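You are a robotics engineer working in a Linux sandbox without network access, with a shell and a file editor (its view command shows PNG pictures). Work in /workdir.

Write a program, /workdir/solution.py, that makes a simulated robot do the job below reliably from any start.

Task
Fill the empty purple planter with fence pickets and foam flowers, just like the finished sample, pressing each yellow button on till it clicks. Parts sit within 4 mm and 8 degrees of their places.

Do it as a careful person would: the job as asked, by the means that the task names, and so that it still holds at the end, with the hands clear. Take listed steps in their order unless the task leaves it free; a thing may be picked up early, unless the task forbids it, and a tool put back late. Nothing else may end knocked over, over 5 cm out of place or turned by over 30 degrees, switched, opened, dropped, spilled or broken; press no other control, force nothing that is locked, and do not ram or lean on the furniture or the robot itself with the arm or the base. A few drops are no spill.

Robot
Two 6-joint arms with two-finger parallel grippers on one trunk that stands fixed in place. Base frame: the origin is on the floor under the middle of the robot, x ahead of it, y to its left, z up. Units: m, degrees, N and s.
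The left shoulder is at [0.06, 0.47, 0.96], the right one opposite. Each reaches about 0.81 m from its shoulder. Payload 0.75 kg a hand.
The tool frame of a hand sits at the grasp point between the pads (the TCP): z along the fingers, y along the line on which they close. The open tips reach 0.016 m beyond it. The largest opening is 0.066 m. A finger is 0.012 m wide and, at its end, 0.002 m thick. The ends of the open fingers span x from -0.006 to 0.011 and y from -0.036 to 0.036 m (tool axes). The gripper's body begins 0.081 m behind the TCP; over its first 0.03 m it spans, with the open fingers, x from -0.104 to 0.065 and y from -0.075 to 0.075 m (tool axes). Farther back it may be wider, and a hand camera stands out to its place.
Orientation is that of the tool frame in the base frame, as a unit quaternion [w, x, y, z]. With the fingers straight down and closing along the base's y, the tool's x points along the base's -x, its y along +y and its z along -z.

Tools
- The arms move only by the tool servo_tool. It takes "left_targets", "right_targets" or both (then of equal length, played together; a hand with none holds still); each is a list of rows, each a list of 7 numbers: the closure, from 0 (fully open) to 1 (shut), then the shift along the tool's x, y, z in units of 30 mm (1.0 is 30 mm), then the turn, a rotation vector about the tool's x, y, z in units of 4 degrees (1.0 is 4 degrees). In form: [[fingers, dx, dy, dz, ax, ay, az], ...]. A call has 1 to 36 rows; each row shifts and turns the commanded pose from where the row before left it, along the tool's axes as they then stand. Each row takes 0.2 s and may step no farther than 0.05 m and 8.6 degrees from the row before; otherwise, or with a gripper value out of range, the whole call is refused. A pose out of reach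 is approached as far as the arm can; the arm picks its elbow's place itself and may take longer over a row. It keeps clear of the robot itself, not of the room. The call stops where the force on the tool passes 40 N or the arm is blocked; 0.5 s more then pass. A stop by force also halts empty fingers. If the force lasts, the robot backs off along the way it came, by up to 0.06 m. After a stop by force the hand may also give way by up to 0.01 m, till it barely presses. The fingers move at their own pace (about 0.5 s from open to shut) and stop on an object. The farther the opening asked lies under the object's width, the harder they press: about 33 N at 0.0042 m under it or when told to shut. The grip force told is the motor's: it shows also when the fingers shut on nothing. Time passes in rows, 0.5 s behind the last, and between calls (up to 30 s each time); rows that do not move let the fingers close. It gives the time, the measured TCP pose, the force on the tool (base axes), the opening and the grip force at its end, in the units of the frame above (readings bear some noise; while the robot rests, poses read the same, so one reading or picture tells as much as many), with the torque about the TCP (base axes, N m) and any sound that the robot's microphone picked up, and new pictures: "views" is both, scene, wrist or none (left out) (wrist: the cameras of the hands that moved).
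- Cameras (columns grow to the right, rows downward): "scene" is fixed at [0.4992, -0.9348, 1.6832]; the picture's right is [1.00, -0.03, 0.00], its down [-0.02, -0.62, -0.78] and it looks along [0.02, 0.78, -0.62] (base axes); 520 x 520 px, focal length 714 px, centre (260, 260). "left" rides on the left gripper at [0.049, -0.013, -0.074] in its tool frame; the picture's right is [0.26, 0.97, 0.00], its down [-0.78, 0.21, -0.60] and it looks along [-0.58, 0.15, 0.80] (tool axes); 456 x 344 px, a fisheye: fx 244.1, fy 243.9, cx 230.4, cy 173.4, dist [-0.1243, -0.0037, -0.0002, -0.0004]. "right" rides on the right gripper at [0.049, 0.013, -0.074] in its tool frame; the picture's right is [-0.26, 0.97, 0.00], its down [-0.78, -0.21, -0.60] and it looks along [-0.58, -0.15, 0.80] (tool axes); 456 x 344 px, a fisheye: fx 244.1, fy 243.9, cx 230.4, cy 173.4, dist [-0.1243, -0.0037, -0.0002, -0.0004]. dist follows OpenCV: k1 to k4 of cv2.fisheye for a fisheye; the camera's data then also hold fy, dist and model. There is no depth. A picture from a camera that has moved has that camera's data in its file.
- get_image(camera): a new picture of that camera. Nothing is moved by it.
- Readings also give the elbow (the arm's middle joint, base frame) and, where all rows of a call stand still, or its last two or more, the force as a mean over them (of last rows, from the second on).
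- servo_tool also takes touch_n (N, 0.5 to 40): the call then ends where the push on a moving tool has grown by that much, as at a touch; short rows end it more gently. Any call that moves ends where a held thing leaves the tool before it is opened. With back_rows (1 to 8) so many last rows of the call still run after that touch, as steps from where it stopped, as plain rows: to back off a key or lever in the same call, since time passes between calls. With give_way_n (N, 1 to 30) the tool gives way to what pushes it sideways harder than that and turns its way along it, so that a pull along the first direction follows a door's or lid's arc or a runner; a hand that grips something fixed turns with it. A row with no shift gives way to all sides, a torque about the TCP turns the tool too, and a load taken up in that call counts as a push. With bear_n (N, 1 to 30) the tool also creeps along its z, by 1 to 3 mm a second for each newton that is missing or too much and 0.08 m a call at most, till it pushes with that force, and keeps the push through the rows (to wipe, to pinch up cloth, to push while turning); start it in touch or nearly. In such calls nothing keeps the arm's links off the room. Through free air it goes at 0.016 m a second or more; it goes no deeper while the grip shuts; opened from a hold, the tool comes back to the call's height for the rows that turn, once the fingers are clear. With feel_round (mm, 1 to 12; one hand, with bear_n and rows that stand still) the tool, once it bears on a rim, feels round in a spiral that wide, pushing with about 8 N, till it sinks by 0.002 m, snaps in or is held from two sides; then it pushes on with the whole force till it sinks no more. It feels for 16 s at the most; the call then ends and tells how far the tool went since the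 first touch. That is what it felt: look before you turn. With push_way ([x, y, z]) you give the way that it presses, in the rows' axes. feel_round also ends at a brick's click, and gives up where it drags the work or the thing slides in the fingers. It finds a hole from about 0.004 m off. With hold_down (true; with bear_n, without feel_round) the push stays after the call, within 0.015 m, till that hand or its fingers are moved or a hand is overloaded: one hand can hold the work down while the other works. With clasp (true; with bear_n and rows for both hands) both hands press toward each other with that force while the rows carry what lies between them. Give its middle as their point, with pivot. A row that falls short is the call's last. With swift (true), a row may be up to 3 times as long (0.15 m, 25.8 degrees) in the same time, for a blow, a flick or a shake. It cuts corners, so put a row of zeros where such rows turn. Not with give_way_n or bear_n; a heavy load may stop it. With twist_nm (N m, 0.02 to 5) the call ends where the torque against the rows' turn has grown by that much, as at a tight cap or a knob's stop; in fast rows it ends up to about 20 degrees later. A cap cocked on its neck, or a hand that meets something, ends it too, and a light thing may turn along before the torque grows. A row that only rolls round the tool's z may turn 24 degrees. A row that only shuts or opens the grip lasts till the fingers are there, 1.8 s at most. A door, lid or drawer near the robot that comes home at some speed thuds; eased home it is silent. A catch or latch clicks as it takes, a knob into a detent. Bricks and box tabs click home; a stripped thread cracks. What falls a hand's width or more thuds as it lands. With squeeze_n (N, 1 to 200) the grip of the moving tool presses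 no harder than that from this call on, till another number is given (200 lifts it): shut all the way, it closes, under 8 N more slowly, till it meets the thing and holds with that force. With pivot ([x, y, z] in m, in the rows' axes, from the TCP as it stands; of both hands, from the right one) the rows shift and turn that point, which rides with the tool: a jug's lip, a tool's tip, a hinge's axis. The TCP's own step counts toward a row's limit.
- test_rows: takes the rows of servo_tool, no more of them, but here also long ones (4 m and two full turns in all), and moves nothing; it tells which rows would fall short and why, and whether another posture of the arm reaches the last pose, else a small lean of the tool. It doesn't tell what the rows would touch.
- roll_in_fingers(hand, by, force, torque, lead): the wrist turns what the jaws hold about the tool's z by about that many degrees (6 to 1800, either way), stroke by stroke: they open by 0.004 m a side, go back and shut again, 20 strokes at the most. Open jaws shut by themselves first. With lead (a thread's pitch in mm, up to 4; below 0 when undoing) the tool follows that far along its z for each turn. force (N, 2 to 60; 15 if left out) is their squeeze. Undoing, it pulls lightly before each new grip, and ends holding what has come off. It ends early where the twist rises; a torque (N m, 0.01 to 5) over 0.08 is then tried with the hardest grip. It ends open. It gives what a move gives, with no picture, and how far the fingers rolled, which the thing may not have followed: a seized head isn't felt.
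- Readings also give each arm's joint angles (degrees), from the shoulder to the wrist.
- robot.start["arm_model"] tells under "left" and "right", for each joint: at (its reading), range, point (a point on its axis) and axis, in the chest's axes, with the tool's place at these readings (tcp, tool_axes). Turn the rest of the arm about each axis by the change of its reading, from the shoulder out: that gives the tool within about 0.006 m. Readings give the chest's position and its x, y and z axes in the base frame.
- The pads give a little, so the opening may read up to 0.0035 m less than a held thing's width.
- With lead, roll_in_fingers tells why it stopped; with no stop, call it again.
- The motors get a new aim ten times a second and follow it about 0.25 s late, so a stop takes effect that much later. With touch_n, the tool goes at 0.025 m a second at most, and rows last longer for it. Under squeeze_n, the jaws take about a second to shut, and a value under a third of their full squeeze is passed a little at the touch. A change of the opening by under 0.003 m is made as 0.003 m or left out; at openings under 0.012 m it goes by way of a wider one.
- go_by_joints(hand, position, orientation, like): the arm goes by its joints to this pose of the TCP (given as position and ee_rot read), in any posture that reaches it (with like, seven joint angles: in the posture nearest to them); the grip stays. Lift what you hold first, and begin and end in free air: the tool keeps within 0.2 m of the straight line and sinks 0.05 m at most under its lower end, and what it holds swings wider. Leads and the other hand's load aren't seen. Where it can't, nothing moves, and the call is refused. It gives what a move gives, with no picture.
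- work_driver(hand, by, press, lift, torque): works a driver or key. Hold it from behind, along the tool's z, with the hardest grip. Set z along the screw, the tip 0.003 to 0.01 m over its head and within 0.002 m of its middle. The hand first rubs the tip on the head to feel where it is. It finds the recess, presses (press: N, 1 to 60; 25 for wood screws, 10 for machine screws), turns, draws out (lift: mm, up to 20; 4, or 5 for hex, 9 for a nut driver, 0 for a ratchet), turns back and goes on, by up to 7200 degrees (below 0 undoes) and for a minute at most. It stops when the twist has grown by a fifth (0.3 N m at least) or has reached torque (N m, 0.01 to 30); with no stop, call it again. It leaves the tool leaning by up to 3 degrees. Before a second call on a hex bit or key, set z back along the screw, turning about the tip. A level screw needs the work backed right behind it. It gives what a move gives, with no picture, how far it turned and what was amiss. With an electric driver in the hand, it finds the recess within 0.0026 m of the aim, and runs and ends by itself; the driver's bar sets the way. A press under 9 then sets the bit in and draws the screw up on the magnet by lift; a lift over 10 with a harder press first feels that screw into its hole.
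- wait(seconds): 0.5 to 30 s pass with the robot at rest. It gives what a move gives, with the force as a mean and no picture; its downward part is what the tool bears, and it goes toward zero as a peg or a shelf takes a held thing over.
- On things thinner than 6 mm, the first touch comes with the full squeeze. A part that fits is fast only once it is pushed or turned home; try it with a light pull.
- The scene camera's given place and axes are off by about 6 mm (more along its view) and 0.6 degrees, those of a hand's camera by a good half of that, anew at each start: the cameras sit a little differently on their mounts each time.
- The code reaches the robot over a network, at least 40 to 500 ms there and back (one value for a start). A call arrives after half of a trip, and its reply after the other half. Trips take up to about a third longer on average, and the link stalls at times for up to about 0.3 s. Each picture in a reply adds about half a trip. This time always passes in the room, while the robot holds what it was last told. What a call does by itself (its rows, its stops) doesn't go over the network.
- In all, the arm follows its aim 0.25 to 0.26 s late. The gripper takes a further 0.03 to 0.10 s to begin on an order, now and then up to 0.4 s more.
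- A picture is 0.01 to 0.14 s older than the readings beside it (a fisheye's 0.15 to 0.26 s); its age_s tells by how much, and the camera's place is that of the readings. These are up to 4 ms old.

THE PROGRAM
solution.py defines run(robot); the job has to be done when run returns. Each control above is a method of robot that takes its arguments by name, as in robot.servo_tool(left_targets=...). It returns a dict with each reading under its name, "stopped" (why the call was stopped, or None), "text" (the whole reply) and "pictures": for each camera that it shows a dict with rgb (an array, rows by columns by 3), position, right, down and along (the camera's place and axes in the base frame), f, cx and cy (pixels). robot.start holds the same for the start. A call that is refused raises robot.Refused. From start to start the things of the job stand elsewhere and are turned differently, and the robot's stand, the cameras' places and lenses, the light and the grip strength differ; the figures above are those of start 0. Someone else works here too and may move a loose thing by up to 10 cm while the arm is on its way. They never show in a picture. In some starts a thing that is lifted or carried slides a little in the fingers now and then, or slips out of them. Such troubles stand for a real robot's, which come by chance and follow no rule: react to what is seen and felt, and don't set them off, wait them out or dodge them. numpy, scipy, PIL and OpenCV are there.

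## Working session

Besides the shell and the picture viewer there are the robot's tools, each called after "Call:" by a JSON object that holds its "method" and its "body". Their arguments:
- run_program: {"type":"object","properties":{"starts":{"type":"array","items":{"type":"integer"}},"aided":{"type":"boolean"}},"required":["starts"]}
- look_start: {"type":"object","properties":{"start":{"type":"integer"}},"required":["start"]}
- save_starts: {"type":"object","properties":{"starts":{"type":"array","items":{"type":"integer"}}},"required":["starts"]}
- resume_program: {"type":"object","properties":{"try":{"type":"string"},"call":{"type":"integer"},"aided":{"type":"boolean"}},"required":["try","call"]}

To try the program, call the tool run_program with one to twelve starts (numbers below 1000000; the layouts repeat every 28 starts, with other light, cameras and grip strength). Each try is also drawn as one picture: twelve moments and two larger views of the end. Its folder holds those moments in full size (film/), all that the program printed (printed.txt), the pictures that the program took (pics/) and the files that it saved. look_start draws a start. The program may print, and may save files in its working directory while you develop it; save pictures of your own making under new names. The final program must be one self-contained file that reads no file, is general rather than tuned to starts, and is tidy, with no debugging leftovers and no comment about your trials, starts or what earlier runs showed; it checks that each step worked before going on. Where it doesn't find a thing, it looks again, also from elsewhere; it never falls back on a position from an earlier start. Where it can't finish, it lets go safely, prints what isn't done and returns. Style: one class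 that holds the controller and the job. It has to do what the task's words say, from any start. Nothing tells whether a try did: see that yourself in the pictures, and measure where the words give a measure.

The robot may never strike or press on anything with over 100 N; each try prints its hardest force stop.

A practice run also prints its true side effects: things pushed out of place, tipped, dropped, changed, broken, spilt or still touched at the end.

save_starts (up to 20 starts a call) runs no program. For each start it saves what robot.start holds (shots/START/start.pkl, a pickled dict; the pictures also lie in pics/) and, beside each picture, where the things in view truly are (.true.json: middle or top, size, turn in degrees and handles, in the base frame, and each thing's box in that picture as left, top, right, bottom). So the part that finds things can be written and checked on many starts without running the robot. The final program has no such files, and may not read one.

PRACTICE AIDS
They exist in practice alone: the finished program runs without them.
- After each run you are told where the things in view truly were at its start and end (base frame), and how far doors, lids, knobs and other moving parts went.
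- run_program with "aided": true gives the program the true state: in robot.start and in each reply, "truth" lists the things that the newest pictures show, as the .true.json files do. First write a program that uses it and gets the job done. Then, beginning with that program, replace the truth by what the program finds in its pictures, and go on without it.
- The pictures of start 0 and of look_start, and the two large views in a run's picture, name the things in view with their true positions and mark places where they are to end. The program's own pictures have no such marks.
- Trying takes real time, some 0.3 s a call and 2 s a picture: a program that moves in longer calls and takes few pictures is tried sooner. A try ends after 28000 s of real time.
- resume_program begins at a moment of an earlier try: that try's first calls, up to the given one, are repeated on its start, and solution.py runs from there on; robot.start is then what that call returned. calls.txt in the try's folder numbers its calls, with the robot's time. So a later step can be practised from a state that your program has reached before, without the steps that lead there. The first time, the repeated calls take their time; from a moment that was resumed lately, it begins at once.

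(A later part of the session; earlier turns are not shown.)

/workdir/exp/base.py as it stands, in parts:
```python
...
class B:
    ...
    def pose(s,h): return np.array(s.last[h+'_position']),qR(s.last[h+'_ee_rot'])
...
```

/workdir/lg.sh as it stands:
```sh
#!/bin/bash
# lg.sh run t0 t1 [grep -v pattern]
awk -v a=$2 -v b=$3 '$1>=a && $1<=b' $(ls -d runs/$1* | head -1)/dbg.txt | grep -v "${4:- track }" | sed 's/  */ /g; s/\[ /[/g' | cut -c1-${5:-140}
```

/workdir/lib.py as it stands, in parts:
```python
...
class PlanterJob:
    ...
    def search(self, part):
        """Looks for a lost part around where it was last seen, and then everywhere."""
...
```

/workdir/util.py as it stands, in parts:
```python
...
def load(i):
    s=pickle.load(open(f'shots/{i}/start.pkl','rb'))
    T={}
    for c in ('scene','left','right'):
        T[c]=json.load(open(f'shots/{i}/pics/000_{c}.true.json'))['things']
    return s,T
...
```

```bash
cd /workdir && cat src/20_motion.py
```

```text
    # ------------------------------------------------------------ motion

    def send(self, hand, commands=(), still=0, **options):
        """Plays commanded poses as rows, then rows at rest. Returns the reply."""
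        arm, rows, before = self.arms[hand], [], self.arms[hand].joints
        for pose in commands:
            pose = tool_pose(hand, np.clip(joints_for(hand, pose), *JOINT_ENDS))
            step = twist_between(np.eye(4), invert(arm.command) @ pose)
            count = int(max(np.linalg.norm(step[:3]) / 48, np.linalg.norm(step[3:]) / (8.3 * DEG))) + 1
            for share in np.arange(count) / count:
                shift = spin(step[3:] * share).T @ step[:3] / count
                rows.append([arm.closure, *shift / 30, *step[3:] / count / (4 * DEG)])
            arm.command = pose
        rows = np.array(rows + [[arm.closure] + [0] * 6] * still, float).tolist()
        for first in range(0, len(rows), 36):
            reply = self.robot.servo_tool(**{hand + "_targets": rows[first:first + 36]}, views="none", **options)
            self.absorb_readings(reply)
            self.clicks += "snap" in reply["text"] or "click" in reply["text"]
            self.log.append(dict(reply, hand=hand, command=arm.command, sense=arm.sense.copy(), options=options, state=self.state.copy()))  #DBG
            notes = [line for line in reply["text"].split("\n") if not line.startswith(("left_", "right_", "chest", "t:", "stops so", "left joints", "right joints"))]  #DBG
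            if notes:  #DBG
                self.say("   >>", *notes)  #DBG
            if "commanded pose is now the measured" in reply["text"]:
                arm.command, arm.sense, arm.adrift = self.read_pose(reply, hand), np.zeros(6), False
            elif reply["stopped"] or "out of reach" in reply["text"]:  # where the command has ended isn't told
                arm.command, arm.sense, arm.adrift = self.resting_command(hand), np.zeros(6), True
                reply = dict(reply, stopped=reply["stopped"] or "out of reach")
            if reply["stopped"]:
                if arm.held and "left the tool" in reply["stopped"]:
                    raise self.lose(arm.held)
                break
        # A joint that has moved trails its command by its friction, which tells the middle of its dead band.
        lead, moves = self.lead(hand), arm.joints - before
        trust = 0.75 * np.clip(abs(moves) / (0.13 * DEG) - 0.5, 0, 1) * (not reply["stopped"])
        arm.middle = arm.middle + trust * (lead - np.sign(moves) * FRICTION_LAG - arm.middle)
        arm.middle = np.clip(arm.middle, lead - FRICTION_LAG, lead + FRICTION_LAG)
        return reply

    def lead(self, hand):
        """How far the command is ahead of the joints, beyond what their load takes."""
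        arm = self.arms[hand]
        return joints_for(hand, arm.command) - arm.joints - gravity_lead(hand, arm.joints)

    def resting_command(self, hand):
        """The command under which the arm stays where it is and presses on nothing."""
        arm = self.arms[hand]
        return tool_pose(hand, arm.joints + gravity_lead(hand, arm.joints) + arm.bias)

    def anchor(self, hand):
        """Makes the commanded pose a known one again; the hand has to be in free air."""
        arm = self.arms[hand]
        pose = self.resting_command(hand)
        try:
            reply = self.robot.go_by_joints(hand=hand, position=(pose[:3, 3] / 1000).tolist(),
                                            orientation=np.roll(Rotation.from_matrix(pose[:3, :3]).as_quat(), 1).tolist(),
                                            like=np.insert(arm.joints * JOINT_SIGNS[hand] / DEG, 2, 0).tolist())
        except self.robot.Refused as refusal:
            self.say("NOTE anchor refused", refusal)  #DBG
            return
        self.say("NOTE anchored", reply["text"][:0], twist_between(pose, self.read_pose(reply, hand)) * np.r_[1, 1, 1, [1 / DEG] * 3])  #DBG
        self.absorb_readings(reply)
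        arm.command, arm.adrift = pose, bool(reply["stopped"])
        arm.bias = arm.middle = arm.sense = np.zeros(6)

    def follow(self, hand, path, learn=True, **options):
        """Moves through true joint angles, leading each joint by what its friction holds it back."""
        arm, errors = self.arms[hand], self.joint_errors(hand)
        reached, moved, commands = self.true_joints(hand), np.zeros(6, bool), []
        aim = joints_for(hand, arm.command)
        for joints in path:
            going = abs(joints - reached) > 0.04 * DEG
            arm.sense = np.where(going, np.sign(joints - reached), arm.sense)
            reached, moved = np.where(going, joints, reached), moved | going
            aim = np.where(going, joints - errors + gravity_lead(hand, joints) + arm.bias + arm.sense * FRICTION_LAG, aim)
            commands.append(tool_pose(hand, aim))
        reply = self.send(hand, commands, **options)
        if learn and not reply["stopped"]:
            bias = np.clip(self.lead(hand) - arm.sense * FRICTION_LAG, -2 * DEG, 2 * DEG)
            arm.bias = np.where(moved, arm.bias + 0.35 * (bias - arm.bias), arm.bias)
        return reply

    def straight(self, hand, start, end, step=25.0):
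        """Joint angles along a straight move of the tool."""
        twist = twist_between(start, end)
        count = int(max(np.linalg.norm(twist[:3]) / step, np.linalg.norm(twist[3:]) / (6 * DEG))) + 1
        return joints_for(hand, np.array([nudged(start, twist * (row + 1) / count) for row in range(count)]))

    def reachable(self, hand, pose):
        """A tool pose, leant if need be about the foot of what the hand holds."""
        held = self.arms[hand].held
        return within_reach(hand, pose, (pose @ held.pose if held else pose)[:3, 3])

    def glide(self, hand, goal, step=25.0, **options):
        return self.follow(hand, self.straight(hand, self.tool(hand), self.reachable(hand, goal), step), **options)

    def arc(self, hand, point):
        """How a point of the tool moves for each millimetre that the shoulder alone lifts it.

        Along this way the arm moves most truly, as the other joints can rest."""
        way = arm_jacobian(hand, self.true_joints(hand), apply(self.tool(hand), point))[:3, 1]
        return way / way[2]

    def metric(self, hand, point, slack):
        """Weighs a miss, with less weight along the shoulder's arc."""
        way = unit(self.arc(hand, point))
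        return np.eye(3) - (1 - slack) * np.outer(way, way)

    def inch(self, hand, point, target, slack=1.0, **options):
        """One small shift of the command that is meant to bring a point of the tool to a target.

        A joint follows its command only once that leads it by more than its friction."""
        arm, joints, here = self.arms[hand], self.true_joints(hand), apply(self.tool(hand), point)
        lead = self.lead(hand) - arm.middle
        ahead, behind = np.maximum(FRICTION_SAMPLES - lead, 0), np.minimum(-FRICTION_SAMPLES - lead, 0)
        aim, metric, best = joints_for(hand, arm.command), self.metric(hand, point, slack), target - here
        effects = metric @ arm_jacobian(hand, joints, here)[:3]
        for span in (14, 3.5, 0.9, 0.25):
            shifts = best + grid(5, 5, 5, step=1) * span / 5
            steps = joints_for(hand, shifted(arm.command, shifts)) - aim
            turns = steps[:, None] - np.clip(steps[:, None], behind, ahead)
            misses = metric @ (here - target) + turns.mean(1) @ effects.T
            costs = np.sum(misses ** 2, 1) + 0.6 * turns.var(1) @ np.sum(effects ** 2, 0) + 0.001 * np.sum(shifts ** 2, 1)
            index = np.argmin(costs + 30 * np.maximum(21 - (aim + steps)[:, 2] / DEG, 0))  # the elbow stays bent
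            best = shifts[index]
        arm.sense = np.clip((lead + steps[index]) / FRICTION_LAG, -1, 1)
        return self.send(hand, [shifted(arm.command, best)], **options)

    def settle(self, hand, point, target, tolerance, tries, slack=0.3):
        """Inches on till a point of the tool is near its target; returns how far off it is."""
        misses = []
        while True:
            misses.append(np.linalg.norm(self.metric(hand, point, slack) @ (apply(self.tool(hand), point) - target)))
            if misses[-1] < tolerance or misses[-1] > min(misses) + 7 or len(misses) > tries:
                return misses[-1]
            self.require(self.inch(hand, point, target, slack))

    @staticmethod
    def swing(hand, start, end):
        """Joint angles along a move in which all joints turn evenly."""
        poses = tool_pose(hand, np.linspace(start, end, 9))
        twists = np.array([twist_between(*pair) for pair in zip(poses, poses[1:])])
        shift, turn = np.linalg.norm(twists.reshape(-1, 2, 3), axis=2).sum(0)
        return np.linspace(start, end, int(max(shift / 32, turn / (6.5 * DEG), abs(end - start).max() / (9 * DEG))) + 2)[1:]

    def lowest_point(self, hand, tool):
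        """The lowest point of the hand and of what it holds, with the tool at that pose."""
        arm = self.arms[hand]
        points = hand_points(arm.opening)
        if arm.held:
            points = np.vstack([points, apply(arm.held.pose, np.vstack(pieces_of(arm.held.kind)))])
        points = apply(tool, points)
        return points[np.argmin(points[:, 2])]

    def ascent(self, hand, pose):
        """Tool poses from this one straight up to the safe height, leaning where the reach ends."""
        poses, rise = [self.reachable(hand, pose)], 0.0
        while (missing := SAFE_HEIGHT - self.lowest_point(hand, poses[-1])[2]) > 1 and rise < 300:
            rise += min(missing, 12 + rise / 2, 28)
            poses.append(self.reachable(hand, shifted(pose, rise * UP)))
        return poses

    def travel(self, hand, goal):
        """Goes up to the safe height, across, and down to a tool pose."""
        arm, other = self.arms[hand], HANDS[hand == "left"]
        if not self.arms[other].parked and goal is not PARKING[hand]:
            self.travel(other, PARKING[other])
        arm.parked = False
        for _ in range(3):
            if arm.adrift:
                self.follow(hand, joints_for(hand, np.array(self.ascent(hand, self.tool(hand)))), learn=False, still=2)
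                self.anchor(hand)
            up, down = (joints_for(hand, np.array(self.ascent(hand, pose))) for pose in (self.tool(hand), goal))
            across = [joints_for(hand, self.ascent(hand, tool_pose(hand, joints))[-1])
                      for joints in self.swing(hand, up[-1], down[-1])]
            if not self.follow(hand, [*up[1:], up[-1], *across, *down[::-1]], still=2)["stopped"]:
                arm.adrift |= np.linalg.norm(self.tool(hand)[:3, 3] - tool_pose(hand, down[0])[:3, 3]) > 28
                if not arm.adrift:
                    arm.parked = goal is PARKING[hand]
                    return
                self.say("NOTE adrift", (self.true_joints(hand) - down[0]) / DEG)  #DBG
            self.check_hold(hand)
        raise Setback("the %s arm doesn't get there" % hand)

    def approach(self, hand, goal):
        """Goes to a tool pose, directly if that is nearly above or below the tool."""
        twist = twist_between(self.tool(hand), goal)
        if np.linalg.norm(twist[:2]) > 14 or np.linalg.norm(twist[3:]) > 12 * DEG:
            self.travel(hand, goal)
        else:
            self.require(self.glide(hand, goal, step=6, still=1))

    @staticmethod
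    def require(reply):
        if reply["stopped"]:
            raise Setback("the arm was stopped: %s" % reply["stopped"])

    def relax(self, hand):
        """Takes the push off the tool without lifting it."""
        self.send(hand, [self.resting_command(hand)], still=1)
        self.arms[hand].sense = np.zeros(6)

    def grip(self, hand, opening, **options):
        self.arms[hand].closure = float(np.clip(1 - opening / FULL_OPENING, 0, 1))
        return self.send(hand, still=4, **options)
```

```bash
cd /workdir && python3 show.py 028_start205 530 545 i=392,394,397 c=3 s=1.2 o=2; python3 - <<'E'
import pickle,numpy as np
log=pickle.load(open('runs/028_start205/log.pkl','rb'))
for i in (392,394,397):
    for t in log[i].get('truth',[]):
        if 'blossom' in t['name'] or 'button' in t['name']: print(i,t['name'],np.round(np.array(t['centre'])*1000,1),t.get('yaw'))
    print([np.round(f.pose[:3,3],1) for f in log[i].get('fits',[])])
E
```

```text
392 foam blossom [271. 111. 764.] -47.0
392 foam blossom [344. 152. 764.] -43.0
392 foam blossom [281. 293. 764.] -149.0
392 flower button [336.  11. 766.] -43.0
392 flower button [301. -85. 766.] 43.0
392 flower button [ 333. -174.  766.] -33.0
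[array([273.5, 109.6, 760.3])]
394 foam blossom [271. 111. 764.] -47.0
394 foam blossom [344. 152. 764.] -43.0
394 foam blossom [281. 293. 764.] -149.0
394 flower button [336.  11. 766.] -43.0
394 flower button [301. -85. 766.] 43.0
394 flower button [ 333. -174.  766.] -33.0
[array([271.2, 109.9, 757.1])]
397 foam blossom [271. 111. 764.] -47.0
397 foam blossom [344. 152. 764.] -43.0
397 foam blossom [281. 293. 764.] -149.0
397 flower button [336.  11. 766.] -43.0
397 flower button [301. -85. 766.] 43.0
397 flower button [ 333. -174.  766.] -33.0
[array([271., 110., 757.])]Traceback (most recent call last):
  File "/workdir/show.py", line 17, in <module>
    ims.append(draw(v,its,int(opt.get('s',1)),crop=crop));lab.append('%d t%.0f'%(n,o['t']))
                          ~~~^^^^^^^^^^^^^^^^
ValueError: invalid literal for int() with base 10: '1.2'
```

View /workdir/v/a.png

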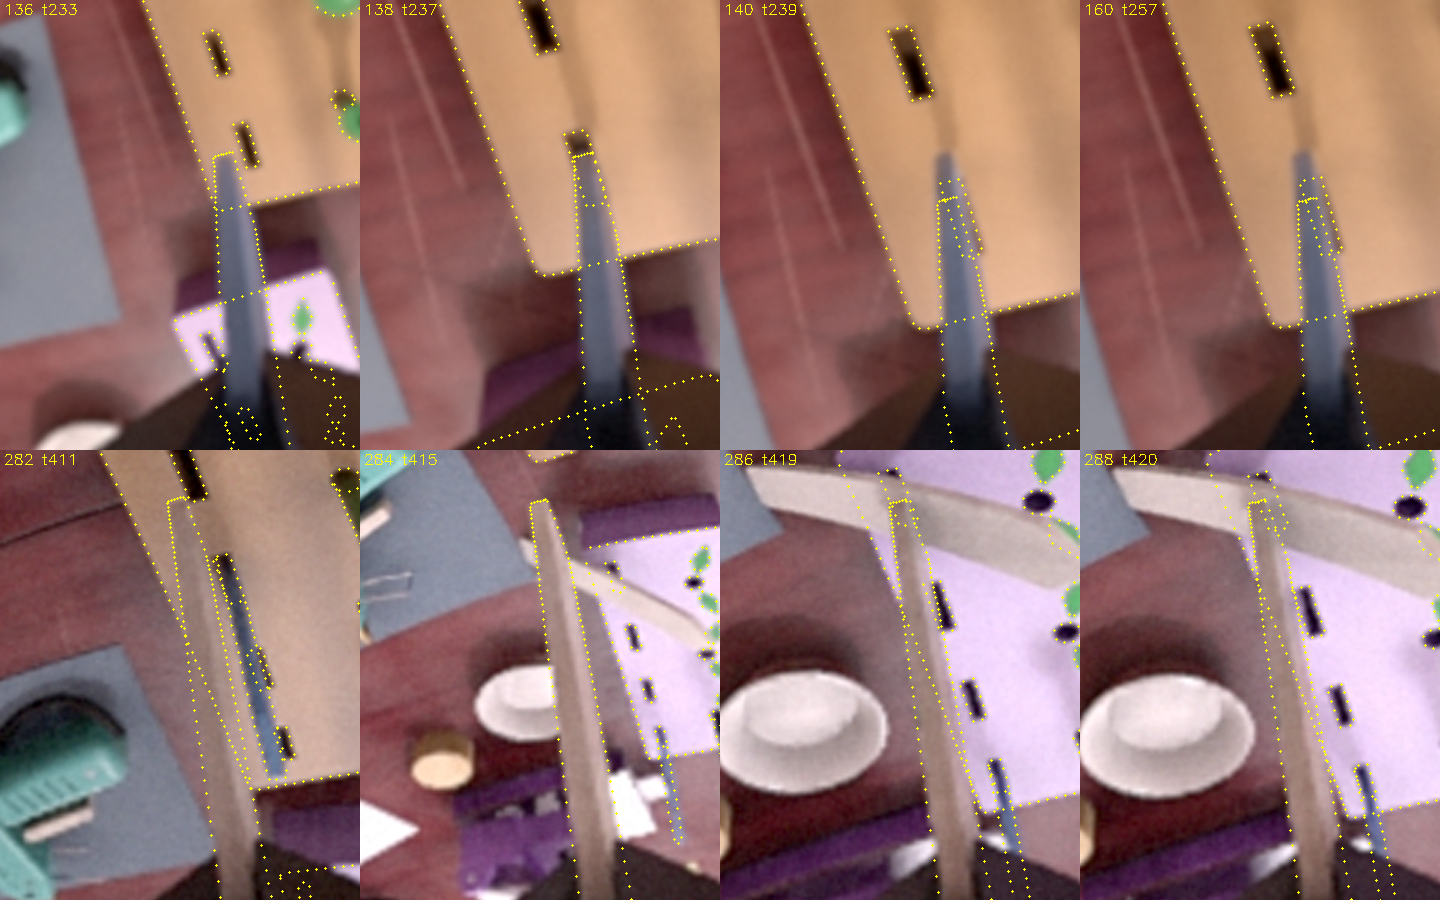

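```bash
cd /workdir && grep -n "^def \|^# ---" src/00_head.py | cut -c1-120 | awk '{printf "%s | ", $0} END {print ""}' | sed 's/def //g' | cut -c1-4000
```

```text
78:# ---------------------------------------------------------------- geometry | 80:unit(vectors): | 84:spin(vector): | 88:about(axis, angles): | 100:frame(rotation=np.eye(3), origin=(0, 0, 0)): | 107:flat_pose(x, y, z, yaw): | 111:invert(pose): | 116:apply(pose, points): | 121:shifted(pose, shift): | 125:nudged(pose, twist): | 130:twist_between(start, end): | 135:yaw_of(pose): | 139:turned(pose, turn, pivot): | 145:tool_rotation(heading, tilt): | 150:spread(shift, turn, axes=np.eye(3), lever=(0, 0, 0)): | 159:# ---------------------------------------------------------------- kinematics | 164:arm_chain(hand, joints): | 177:tool_pose(hand, joints): | 181:joints_for(hand, pose): | 194:arm_jacobian(hand, joints, point): | 201:gravity_lead(hand, joints): | 207:# ---------------------------------------------------------------- shapes | 209:ring(radius, z, centre=(0, 0), count=20): | 214:lathe(*profile, centre=(0, 0)): | 218:petal_centres(): | 223:pieces_of(kind, sunk=0): | 245:markings_of(kind): | 260:spins_of(kind): | 266:lying_pose(kind, x, y, yaw): | 276:is_upright(pose): | 280:# ---------------------------------------------------------------- grasps and room for the hand | 282:grasp(heading, tilt, pad, height, width, cost): | 290:tip_grasp(heading, tilt, lowest, width, cost=0.0): | 297:grasps_of(kind): | 320:bulk_of(kind, pose): | 335:gaps_to_hand(points, opening): | 349:hand_points(opening): | 356:gaps_to_rack(points, kind, pose): | 362:crowding(gaps): | 366:posture_cost(joints): | 374:within_reach(hand, pose, pivot): | 382:# ---------------------------------------------------------------- pictures | 384:pixels_of(view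, points): | 395:project(view, points): | 399:on_plane(view, pixels, height): | 413:in_picture(view, pixels, border=4): | 421:sample(image, pixels): | 429:likeness(rgb, colour): | 442:colour_map(view, colour): | 448:walk(view, corners, spacing): | 461:silhouettes(view, pieces): | 473:covered(view, outline, points, margin): | 480:finger_pieces(opening): | 485:finger_edges(opening): | 496:at_foot(view, pose, points, directions): | 503:edge_points(view, kind, pose, sunk=0, spacing=3.0): | 532:edge_normals(view, points, directions): | 539:find_edges(view, pixels, normals, kind, reach, faded): | 562:colour_of(kind): | 566:hidden(view, points, screens): | 578:best_shift(view, kind, pose, shifts, screens=(), sunk=0): | 598:grid(*spans, step): | 603:fit_edges(view, kind, pose, prior, screens=(), sunk=0, reaches=(5, 3, 2), expected=None): | 636:plan_view(views, screens, colour, height): | 654:sightings(views, screens, kind, least): | 
```

```bash
cd /workdir && python3 - <<'E'
import re
s=open('src/00_head.py').read()
def fn(name):
    m=re.search(r'^(@.*\n)?def '+name+r'\(.*?(?=^\S)',s,re.S|re.M)
    m=re.search(r'^def '+name+r'\(.*?\n(?=\n\n)',s,re.S|re.M)
    return m.group(0)
for n in ('bulk_of','fit_edges','best_shift'):
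    print(fn(n))
E
cat > fn.py <<'E'
import re,sys,glob
for name in sys.argv[1:]:
    for p in sorted(glob.glob('/workdir/src/*.py')):
        s=open(p).read()
        for m in re.finditer(r'^( *)def '+name+r'\(.*\n(?:(?:\1 +.*)?\n)*',s,re.M):
            print(m.group(0).rstrip()+'\n')
E
```

```text
def bulk_of(kind, pose):
    """Balls (x, y, z, radius) that fill a part and whatever it overhangs."""
    top = PARTS[kind][0]
    if kind in PICKETS:
        balls = [(x, 0, z, 3) for x in (-7, 0, 7) for z in np.arange(top - 3 - abs(x), 0, -12)]
    elif kind in STEMS:
        balls = [(0, 0, top - 2, 3)] + [(0, 0, z, 8) for z in np.arange(top - PIN - 4, 0, -11)]
    elif kind in BLOSSOMS:
        balls = [(x, y, z, 8) for x, y in petal_centres() for z in np.arange(2, TABLE - pose[2, 3], -14)]
    else:
        balls = [(0, 0, 4, 9)]
    balls = np.array(balls, float)
    return np.c_[apply(pose, balls[:, :3]), balls[:, 3]]

def fit_edges(view, kind, pose, prior, screens=(), sunk=0, reaches=(5, 3, 2), expected=None):
    """Lays a thing's edges on those in the picture; prior is the covariance of the expected pose."""
    expected = pose if expected is None else expected
    stiffness = np.linalg.inv(prior)
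    result = Record(pose=pose, information=np.zeros((6, 6)), count=0, share=0.0, foot=0.0)
    for reach in reaches:
        points, directions = edge_points(view, kind, pose, sunk, 1.5 if kind == "pin" else 3.0)
        pixels, normals = edge_normals(view, points, directions)
        free = in_picture(view, pixels) & ~hidden(view, points, screens)
        free &= np.maximum(*sample(view.rgb, pixels + 3 * normals * [[[1]], [[-1]]]).max(2)) > 32  # not in the dark
        if free.sum() < 6:
            break
        local, pixels, normals = apply(invert(pose), points[free]), pixels[free], normals[free]
        foot = at_foot(view, pose, points[free], directions[free])
        offsets, seen = find_edges(view, pixels, normals, kind, reach, (local[:, 2] < sunk + 18) & (kind in STEMS))
        targets = pixels + offsets[:, None] * normals
        for scale in (reach, reach * 0.6, reach * 0.45):
            points = apply(pose, local)
            pixels = project(view, points)
            errors = np.sum((targets - pixels) * normals, 1)
            slopes = np.sum((project(view, points + 0.01 * np.eye(3)[:, None]) - pixels) * normals, 2).T / 0.01
            jacobian = np.c_[slopes, np.cross(points - pose[:3, 3], slopes)]
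            weighted = jacobian.T * seen / (1 + (errors / scale) ** 2) ** 2 / 0.7 ** 2
            information = weighted @ jacobian
            step = np.linalg.solve(information + stiffness, weighted @ errors - stiffness @ twist_between(expected, pose))
            pose = nudged(pose, step)
        matched = seen & (abs(errors) < 1.0)
        result = Record(pose=pose, information=information, count=len(local), share=matched.mean(),
                        foot=matched[foot].sum() / max(foot.sum(), 3))
        result.dbg = (targets, seen, matched, errors)  #DBG
    return result

def best_shift(view, kind, pose, shifts, screens=(), sunk=0):
    """Shifts a thing so that its edges lie best on its colour's borders.

    The score is the mean contrast there; the weight grows with the length of the edges in view."""
    points, directions = edge_points(view, kind, pose, sunk, spacing=4.0)
    every = 1 + len(points) // 150
    points, directions = points[::every], directions[::every]
    if not len(points):
        return Record(pose=pose, score=0.0, weight=0)
    _, normals = edge_normals(view, points, directions)
    pixels = project(view, points + shifts[:, None])
    image, reach = colour_map(view, colour_of(kind)), 2.0 if view.camera in HANDS else 1.4
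    contrast = sample(image, pixels - reach * normals) - sample(image, pixels + reach * normals)
    counted = in_picture(view, pixels) & ~hidden(view, points, screens)
    scores = np.sum(contrast * counted, 1) / (0.8 * counted.sum(1) + 0.2 * len(points))
    best = np.argmax(scores - 1e-3 * np.linalg.norm(shifts, axis=1))
    return Record(pose=shifted(pose, shifts[best]), score=scores[best], weight=every * counted[best].sum())
```

```bash
cd /workdir && python3 fn.py at_foot edge_points find_edges likeness grasps_of tip_grasp grasp && ./lg.sh 028_start201 226 262 "probe|track" 170 | head -24
```

```text
def at_foot(view, pose, points, directions):
    """Which points of a stick's outline lie across the end of its foot."""
    pixels, normals = edge_normals(view, points, directions)
    outward = unit(project(view, points - pose[:3, 2]) - pixels)
    return (apply(invert(pose), points)[:, 2] < 0.1) & (np.sum(outward * normals, 1) > 0.7)

def edge_points(view, kind, pose, sunk=0, spacing=3.0):
    """Points and directions along a thing's edges; its own colour lies to their right.

    A stick may be sunk into a rack by some millimetres, a blossom between the fingers that squash it."""
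    if kind == "fingers":
        points, directions = finger_edges(view.opening)
        return apply(pose, points), directions @ pose[:3, :3].T
    pieces = [piece[piece[:, 2] == 0] if kind in RACKS else piece for piece in pieces_of(kind, sunk)]
    outlines = [] if kind in BLOSSOMS else silhouettes(view, [apply(pose, piece) for piece in pieces])
    scale = (1 - sunk / BLOSSOM_WIDTH * (kind in BLOSSOMS), 1, 1)
    found = [walk(view, apply(pose, marking * scale), spacing) for marking in markings_of(kind)]
    for outline in outlines:
        points, directions = walk(view, outline, spacing / 3)
        free = np.arange(len(points)) % 3 == 0
        if kind in STICKS and not sunk:  # the short end of the foot tells much
            free |= at_foot(view, pose, points, directions)
        for other in outlines:
            if other is not outline:
                free &= ~covered(view, other, points, 0.003)
        if sunk:  # the rim of a hole is no edge of the stick in it
            free &= apply(invert(pose), points)[:, 2] > sunk + 0.5
        if kind in RACKS:  # the two edges of a narrow side face can't be told apart
            pixels, normals = edge_normals(view, points, directions)
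            side = np.sum((project(view, points - RACKS[kind].size[2] * UP) - pixels) * normals, 1)
            free &= (side < 0.5) | (side > 8)
        found.append((points[free], directions[free]))
    return [np.vstack(column) for column in zip(*found)]

def find_edges(view, pixels, normals, kind, reach, faded):
    """The offsets along the normals at which the colour ends, and whether such an edge was seen.

    At the faded points a thing may look grey, as it mirrors what it stands on."""
    offsets = np.arange(-reach - 3, reach + 3.01, 0.5)
    line = pixels[:, None] + offsets[:, None] * normals[:, None]
    across = normals[:, None, ::-1] * (0.8, -0.8)
    profile = sum(sample(view.rgb, line + side * across) for side in (-1, 0, 1)) / 3
    slope = np.linalg.norm(gaussian_filter1d(profile, 1.4, axis=1, order=1, mode="nearest"), axis=2)
    gain = np.clip(175 / (profile.max((1, 2), keepdims=True) + 1), 1, 2 if kind in PARTS else 1)  # for shadows
    own, brightness = likeness(profile * gain, colour_of(kind)), profile.sum(2) + 1
    own = np.maximum(own, faded[:, None] * likeness(profile, "dull")) if faded.any() else own
    inside, outside = np.maximum(own[:, :-12], own[:, 3:-9]), np.minimum(own[:, 12:], own[:, 9:-3])
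    if kind in RACKS or kind in BLOSSOMS:  # a top ends at its darker side faces as well
        outside = outside * np.minimum(brightness[:, 10:-2] / brightness[:, 2:-10], 1) ** 4
    before, here, after = slope[:, 5:-7], slope[:, 6:-6], slope[:, 7:-5]
    score = np.sqrt(here) * inside * (1 - 0.7 * outside) * (here >= before) * (here >= after) * (here > 2.5)
    best = np.argmax(score * np.exp(-0.5 * (offsets[6:-6] / (1.2 * reach)) ** 2), 1)
    before, here, after, score = (value[np.arange(len(best)), best] for value in (before, here, after, score))
    fine = 0.25 * (before - after) / np.minimum(before - 2 * here + after, -1e-6)
    return offsets[6:-6][best] + np.clip(fine, -0.25, 0.25), score > 0.7

def likeness(rgb, colour):
    """How well colours (0 to 255) belong to a class, from 0 to 1."""
    hsv = cv2.cvtColor(rgb.reshape(-1, 1, 3).astype(np.float32) / 255, cv2.COLOR_RGB2HSV).reshape(rgb.shape)
    hues, saturations, values = COLOURS[colour]
    middle = np.mean(hues)
    hue = (hsv[..., 0] - middle + 180) % 360 - 180 + middle
    score = 1
    for value, (low, high), soft in ((hue, hues, 8), (hsv[..., 1], saturations, 0.08), (hsv[..., 2], values, 0.08)):
        if high - low < 360:
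            score = score * np.clip(0.5 + np.minimum(value - low, high - value) / soft, 0, 1)
    return (score * (1 - likeness(rgb, "lavender")) if colour == "white" else score).astype(np.float32)

def grasps_of(kind):
    top, grasps = PARTS[kind][0], []
    for tilt in (0, 10, 18, 25, 31, 36, 42, 48, 56):
        sine, cosine = np.sin(tilt * DEG), np.cos(tilt * DEG)
        seen = 48 / max(sine - 0.06 * cosine, 0.1)  # held any higher, the foot is out of the picture
        if kind in PICKETS:
            grasps += [grasp(0, tilt, (PAD_X, 9), min(top - 22, seen), 4, 1.0),
                       grasp(90, tilt, (PAD_X, 9), min(top - 25, seen), 20, 0.0)]
        elif kind in STEMS:
            grasps.append(tip_grasp(0, tilt, top - PIN + 1.5, 4))
            height = min(top - PIN - (12 + 8 * cosine + 2.7 * sine) / max(sine - 0.34 * cosine, 0.1), seen)
            if height > 42:  # the shaft, with the collar behind the fingers
                grasps.append(grasp(0, tilt, (PAD_X, 9), height, 8, 0.5))
        elif tilt < 45:
            grasps.append(tip_grasp(90, tilt, 1.2, BLOSSOM_WIDTH) if kind in BLOSSOMS else tip_grasp(0, tilt, 1.3, 17))
    if kind in STICKS:  # for a stick that lies on the table
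        heading, width, height = (90, 20, 56) if kind in PICKETS else (0, 8, min(56, top - PIN - 33))
        grasps += [grasp(heading, tilt, (1, 14.5), height, width, 3.0) if height > 35
                   else tip_grasp(0, tilt, top - PIN + 1.5, 4, 3.0) for tilt in (56, 64)]
        grasps.append(grasp(heading, 90, (PAD_X, 15), top / 2 - 6, width, 0.0))
    return grasps

def tip_grasp(heading, tilt, lowest, width, cost=0.0):
    """A grasp with the very ends of the fingers, which reach down to that height."""
    sine, cosine = np.sin(tilt * DEG), np.cos(tilt * DEG)
    return grasp(heading, tilt, (PAD_X + 2 * sine, 12), lowest + 5.3 * cosine + (5.6 - 2 * sine) * sine, width, cost)

def grasp(heading, tilt, pad, height, width, cost):
    """A grasp in a part's frame that puts a point of the pads on the part's axis, at that height."""
    rotation = tool_rotation(heading * DEG, tilt * DEG)
    pad = np.array([pad[0], 0.0, pad[1]])
    return Record(pose=frame(rotation, height * UP - rotation @ pad), pad=pad, width=width,
                  opening=max(width + 13, 24 * (width == 8)), cost=cost + 1.2 * (tilt / 35) ** 2)

233 track 136 right planter True 0.92 40 1.7 [0.84 -1.93 -0.06 0.22 -0.16 -0.17]
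233 track 136 right holder True 1.0 78 23.99 [-1.84 1.65 1.45 0.37 -0.09 0.49]
233 track 136 right sample None 0.0 0 [0. 0. 0. 0. 0. 0.]
233 locate 136 short picket held *0.69/62/0.0 0.69/58/0.0 0.72/60/0.0 [-0.01 0.14 0. 0.09 0.01 -0.05]
233 spin 1 10.04
233 spin 1 10.04
237 track 138 right planter None 0.0 0 [0. 0. 0. 0. 0. 0.]
237 track 138 right holder True 0.99 108 2.68 [-0.15 0.61 -0.51 0.01 -0.11 0.34]
237 locate 138 short picket held 0.21/62/0.0 *0.42/48/0.0 0.47/45/0.0 [1.06 11.19 0.33 7.8 -0.72 0.26]
239 track 140 right planter None 0.0 0 [0. 0. 0. 0. 0. 0.]
239 track 140 right holder True 0.95 109 1.26 [-0.39 0.12 -0.08 -0. -0.34 0.21]
239 locate 140 short picket held *0.42/48/0.0 0.45/51/0.0 0.48/48/0.0 [-0.01 0.14 0. 0.08 0. -0.03]
244 track 145 right planter None 0.0 0 [0. 0. 0. 0. 0. 0.]
244 track 145 right holder True 0.96 111 0.55 [-0. -0.18 -0.27 -0.07 -0.28 0.05]
244 attempt 0 1.04 0.0 [0. -0. -0.]
245 probe [1.41 0.84 4.27] off 0.46 step 2.0 force 0.0 [19.7 18.6 6.9]
246 probe [0.52 0.69 4.41] off 0.49 step 0.0 force 0.0 [16.5 15. 4.7]
247 probe [0.45 0.72 4.5 ] off 0.57 step 0.0 force 0.0 [1.9 1.1 1.8]
248 probe [0.44 0.71 4.41] off 0.56 step 0.0 force 0.0 [1. 1. 3.3]
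249 probe [0.39 0.66 4.5 ] off 0.64 step 0.0 force 0.0 [-11.5 -10.8 1.2]
250 probe [0.85 0.93 4.38] off 0.12 step 0.0 force 0.0 [-8.1 -7.8 2.8]
251 probe [2.19 1.38 4.3 ] off 1.28 step 2.0 force 1.8 [8.6 7.6 7.2]
252 probe [2.18 2.21 4.15] off 1.76 step 2.0 force 3.5 [15.6 14.9 8.4]
253 probe [0.89 2.07 3.98] off 1.21 step 2.0 force 5.3 [18.8 18.8 9.3]
```

```bash
cd /workdir && sed -n 1,77p src/00_head.py | grep -n -A22 "^COLOURS" | cut -c1-170; grep -n "^PARTS" -A8 src/00_head.py | cut -c1-170; sed -n 1,200p an27.py | head -40; python3 - <<'E'
import pickle,numpy as np
log=pickle.load(open('runs/028_start201/log.pkl','rb'))
print(log[138].keys())
print([t for t in log[138]['truth'] if 'picket' in t['name']][:3])
E
```

```text
63:COLOURS = {
64-    "lavender": ((246, 326), (0.14, 0.7), (0.1, 2)),
65-    "wood": ((15, 42), (0.2, 0.9), (0.1, 2)),
66-    "green": ((52, 162), (0.16, 2), (0.04, 2)),
67-    "blue": ((198, 245), (0.14, 0.8), (0.1, 2)),
68-    "white": ((-175, 185), (-1, 0.34), (0.22, 2)),
69-    "red": ((-16, 9), (0.63, 2), (0.42, 2)),
70-    "orange": ((14, 37), (0.48, 2), (0.55, 2)),
71-    "pink": ((-46, -12), (0.33, 0.68), (0.58, 2)),
72-    "yellow": ((34, 68), (0.45, 2), (0.2, 2)),
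73-    "dark": ((-175, 185), (-1, 2), (-1, 0.2)),
74-    "dull": ((-175, 185), (-1, 0.3), (-1, 0.55)),
75-}
76-
77-
56:PARTS = {**STICKS, **BLOSSOMS, "button": (12, "yellow"), "pin": (7, "green")}
57-PIN, BLOSSOM_WIDTH = 15, 42
58-WORK_AREA, MAP_STEP = ((150, 700), (-450, 680)), 2
59-
60-PLANTER_WARMTH = 0.935  # red over blue on its top in neutral light
61-
62-# Colour classes: ranges of hue, saturation and value.
63-COLOURS = {
64-    "lavender": ((246, 326), (0.14, 0.7), (0.1, 2)),
"""slide estimate by top end at every 'contact' picture"""
from dev import *
import re
def view_of(o):
    cam=o['camera'];p=o['pictures'][cam]
    v=Record(camera=cam,rgb=p['rgb'].astype(np.float32),maps={},pose=o['view_pose'],focal=np.array([p['f'],p.get('fy',p['f'])]),centre=np.array([p['cx'],p['cy']]),dist=p['dist'] if p.get('model')=='fisheye' else None)
    q=np.delete(o[cam+'_joint angles'],2)*DEG*JOINT_SIGNS[cam]
    st=o['state'];v.tool=tool_pose(cam,q+st[PlanterJob.OFFSETS[cam]]+st[PlanterJob.PLAY[cam]])
    v.opening=o[cam+'_opening']*1e3
    v.fingers=silhouettes(v,[apply(v.tool,pc) for pc in finger_pieces(v.opening)])
    return v
def events(run):
    L=pickle.load(open(run+'/log.pkl','rb'));lines=open(run+'/dbg.txt').read().split('\n')
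    plan='';fz=[]
    for n,l in enumerate(lines):
        w=l.split()
        if len(w)<3: continue
        if w[1]=='PLAN': plan=w[2]
        if w[1]=='attempt': fz=[]
        if w[1]=='probe': fz.append(float(l.split('[')[-1].strip(']').split()[-1]))
        if w[1]=='still':
            k=int(lines[n-1].split()[2]) if 'locate' in lines[n-1] else None
            deep=[];m=n+2
            while 'probe' in lines[m]:
                deep.append(float(lines[m].split('[')[-1].strip(']').split()[-1]));m+=1
            yield L,k,plan,w[0],w[2:],list(fz),deep,' '.join(lines[n-1].split()[3:5])
if __name__=='__main__':
  for run in sorted(sum([glob.glob('runs/%s*'%a) for a in sys.argv[1:]],[])):
    if not os.path.exists(run+'/log.pkl'): continue
    out=[]
    for L,k,plan,t,still,fz,deep,kind in events(run):
        o=L[k];v=view_of(o)
        pose=min([p for kd,p,s in o['parts'] if kd==kind],key=lambda p:np.linalg.norm(apply(p,60*UP)-v.tool[:3,3]))
        top=PARTS[kind][0]
        sc=np.array([best_shift(v,kind,shifted(pose,s*pose[:3,2]),grid(1,1,0,step=1),v.fingers,top-24).score for s in range(-2,16)])
        out.append('%s %s s%+d %.2f/%.2f f%.0f>%.0f'%(t,plan.split('=')[0].split('>')[0].replace(':',' '),np.argmax(sc)-2,sc.max(),sc[7:].max(),np.median(fz[:6]),np.median(deep) if deep else -99))
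    print(run[5:],' | '.join(out))
dict_keys(['stopped', 'text', 't', 'left_position', 'left_ee_rot', 'left_force', 'left_mean force', 'left_wrist_torque', 'left_opening', 'left_finger_force', 'left_joint angles', 'left_elbow', 'right_position', 'right_ee_rot', 'right_force', 'right_mean force', 'right_wrist_torque', 'right_opening', 'right_finger_force', 'right_joint angles', 'right_elbow', "right joints allow a turn about the tool's z of", 'chest position', 'chest axes', 'truth', 'pictures', 'hand', 'command', 'sense', 'options', 'state', 'taken', 'view_pose', 'camera', 'racks', 'parts', 'fits'])
[{'name': 'short fence picket', 'centre': [0.461, -0.061, 0.849], 'size': [0.02, 0.004, 0.1], 'yaw': 96.0, 'tilt': 1, 'foot_top_z': [0.799, 0.899]}, {'name': 'tall fence picket', 'centre': [0.469, -0.196, 0.828], 'size': [0.02, 0.004, 0.125], 'yaw': -84.0, 'tilt': 9, 'foot_top_z': [0.766, 0.89]}, {'name': 'tall fence picket', 'centre': [0.474, 0.118, 0.834], 'size': [0.02, 0.004, 0.125], 'yaw': -79.0, 'tilt': 0, 'foot_top_z': [0.772, 0.897]}]
```

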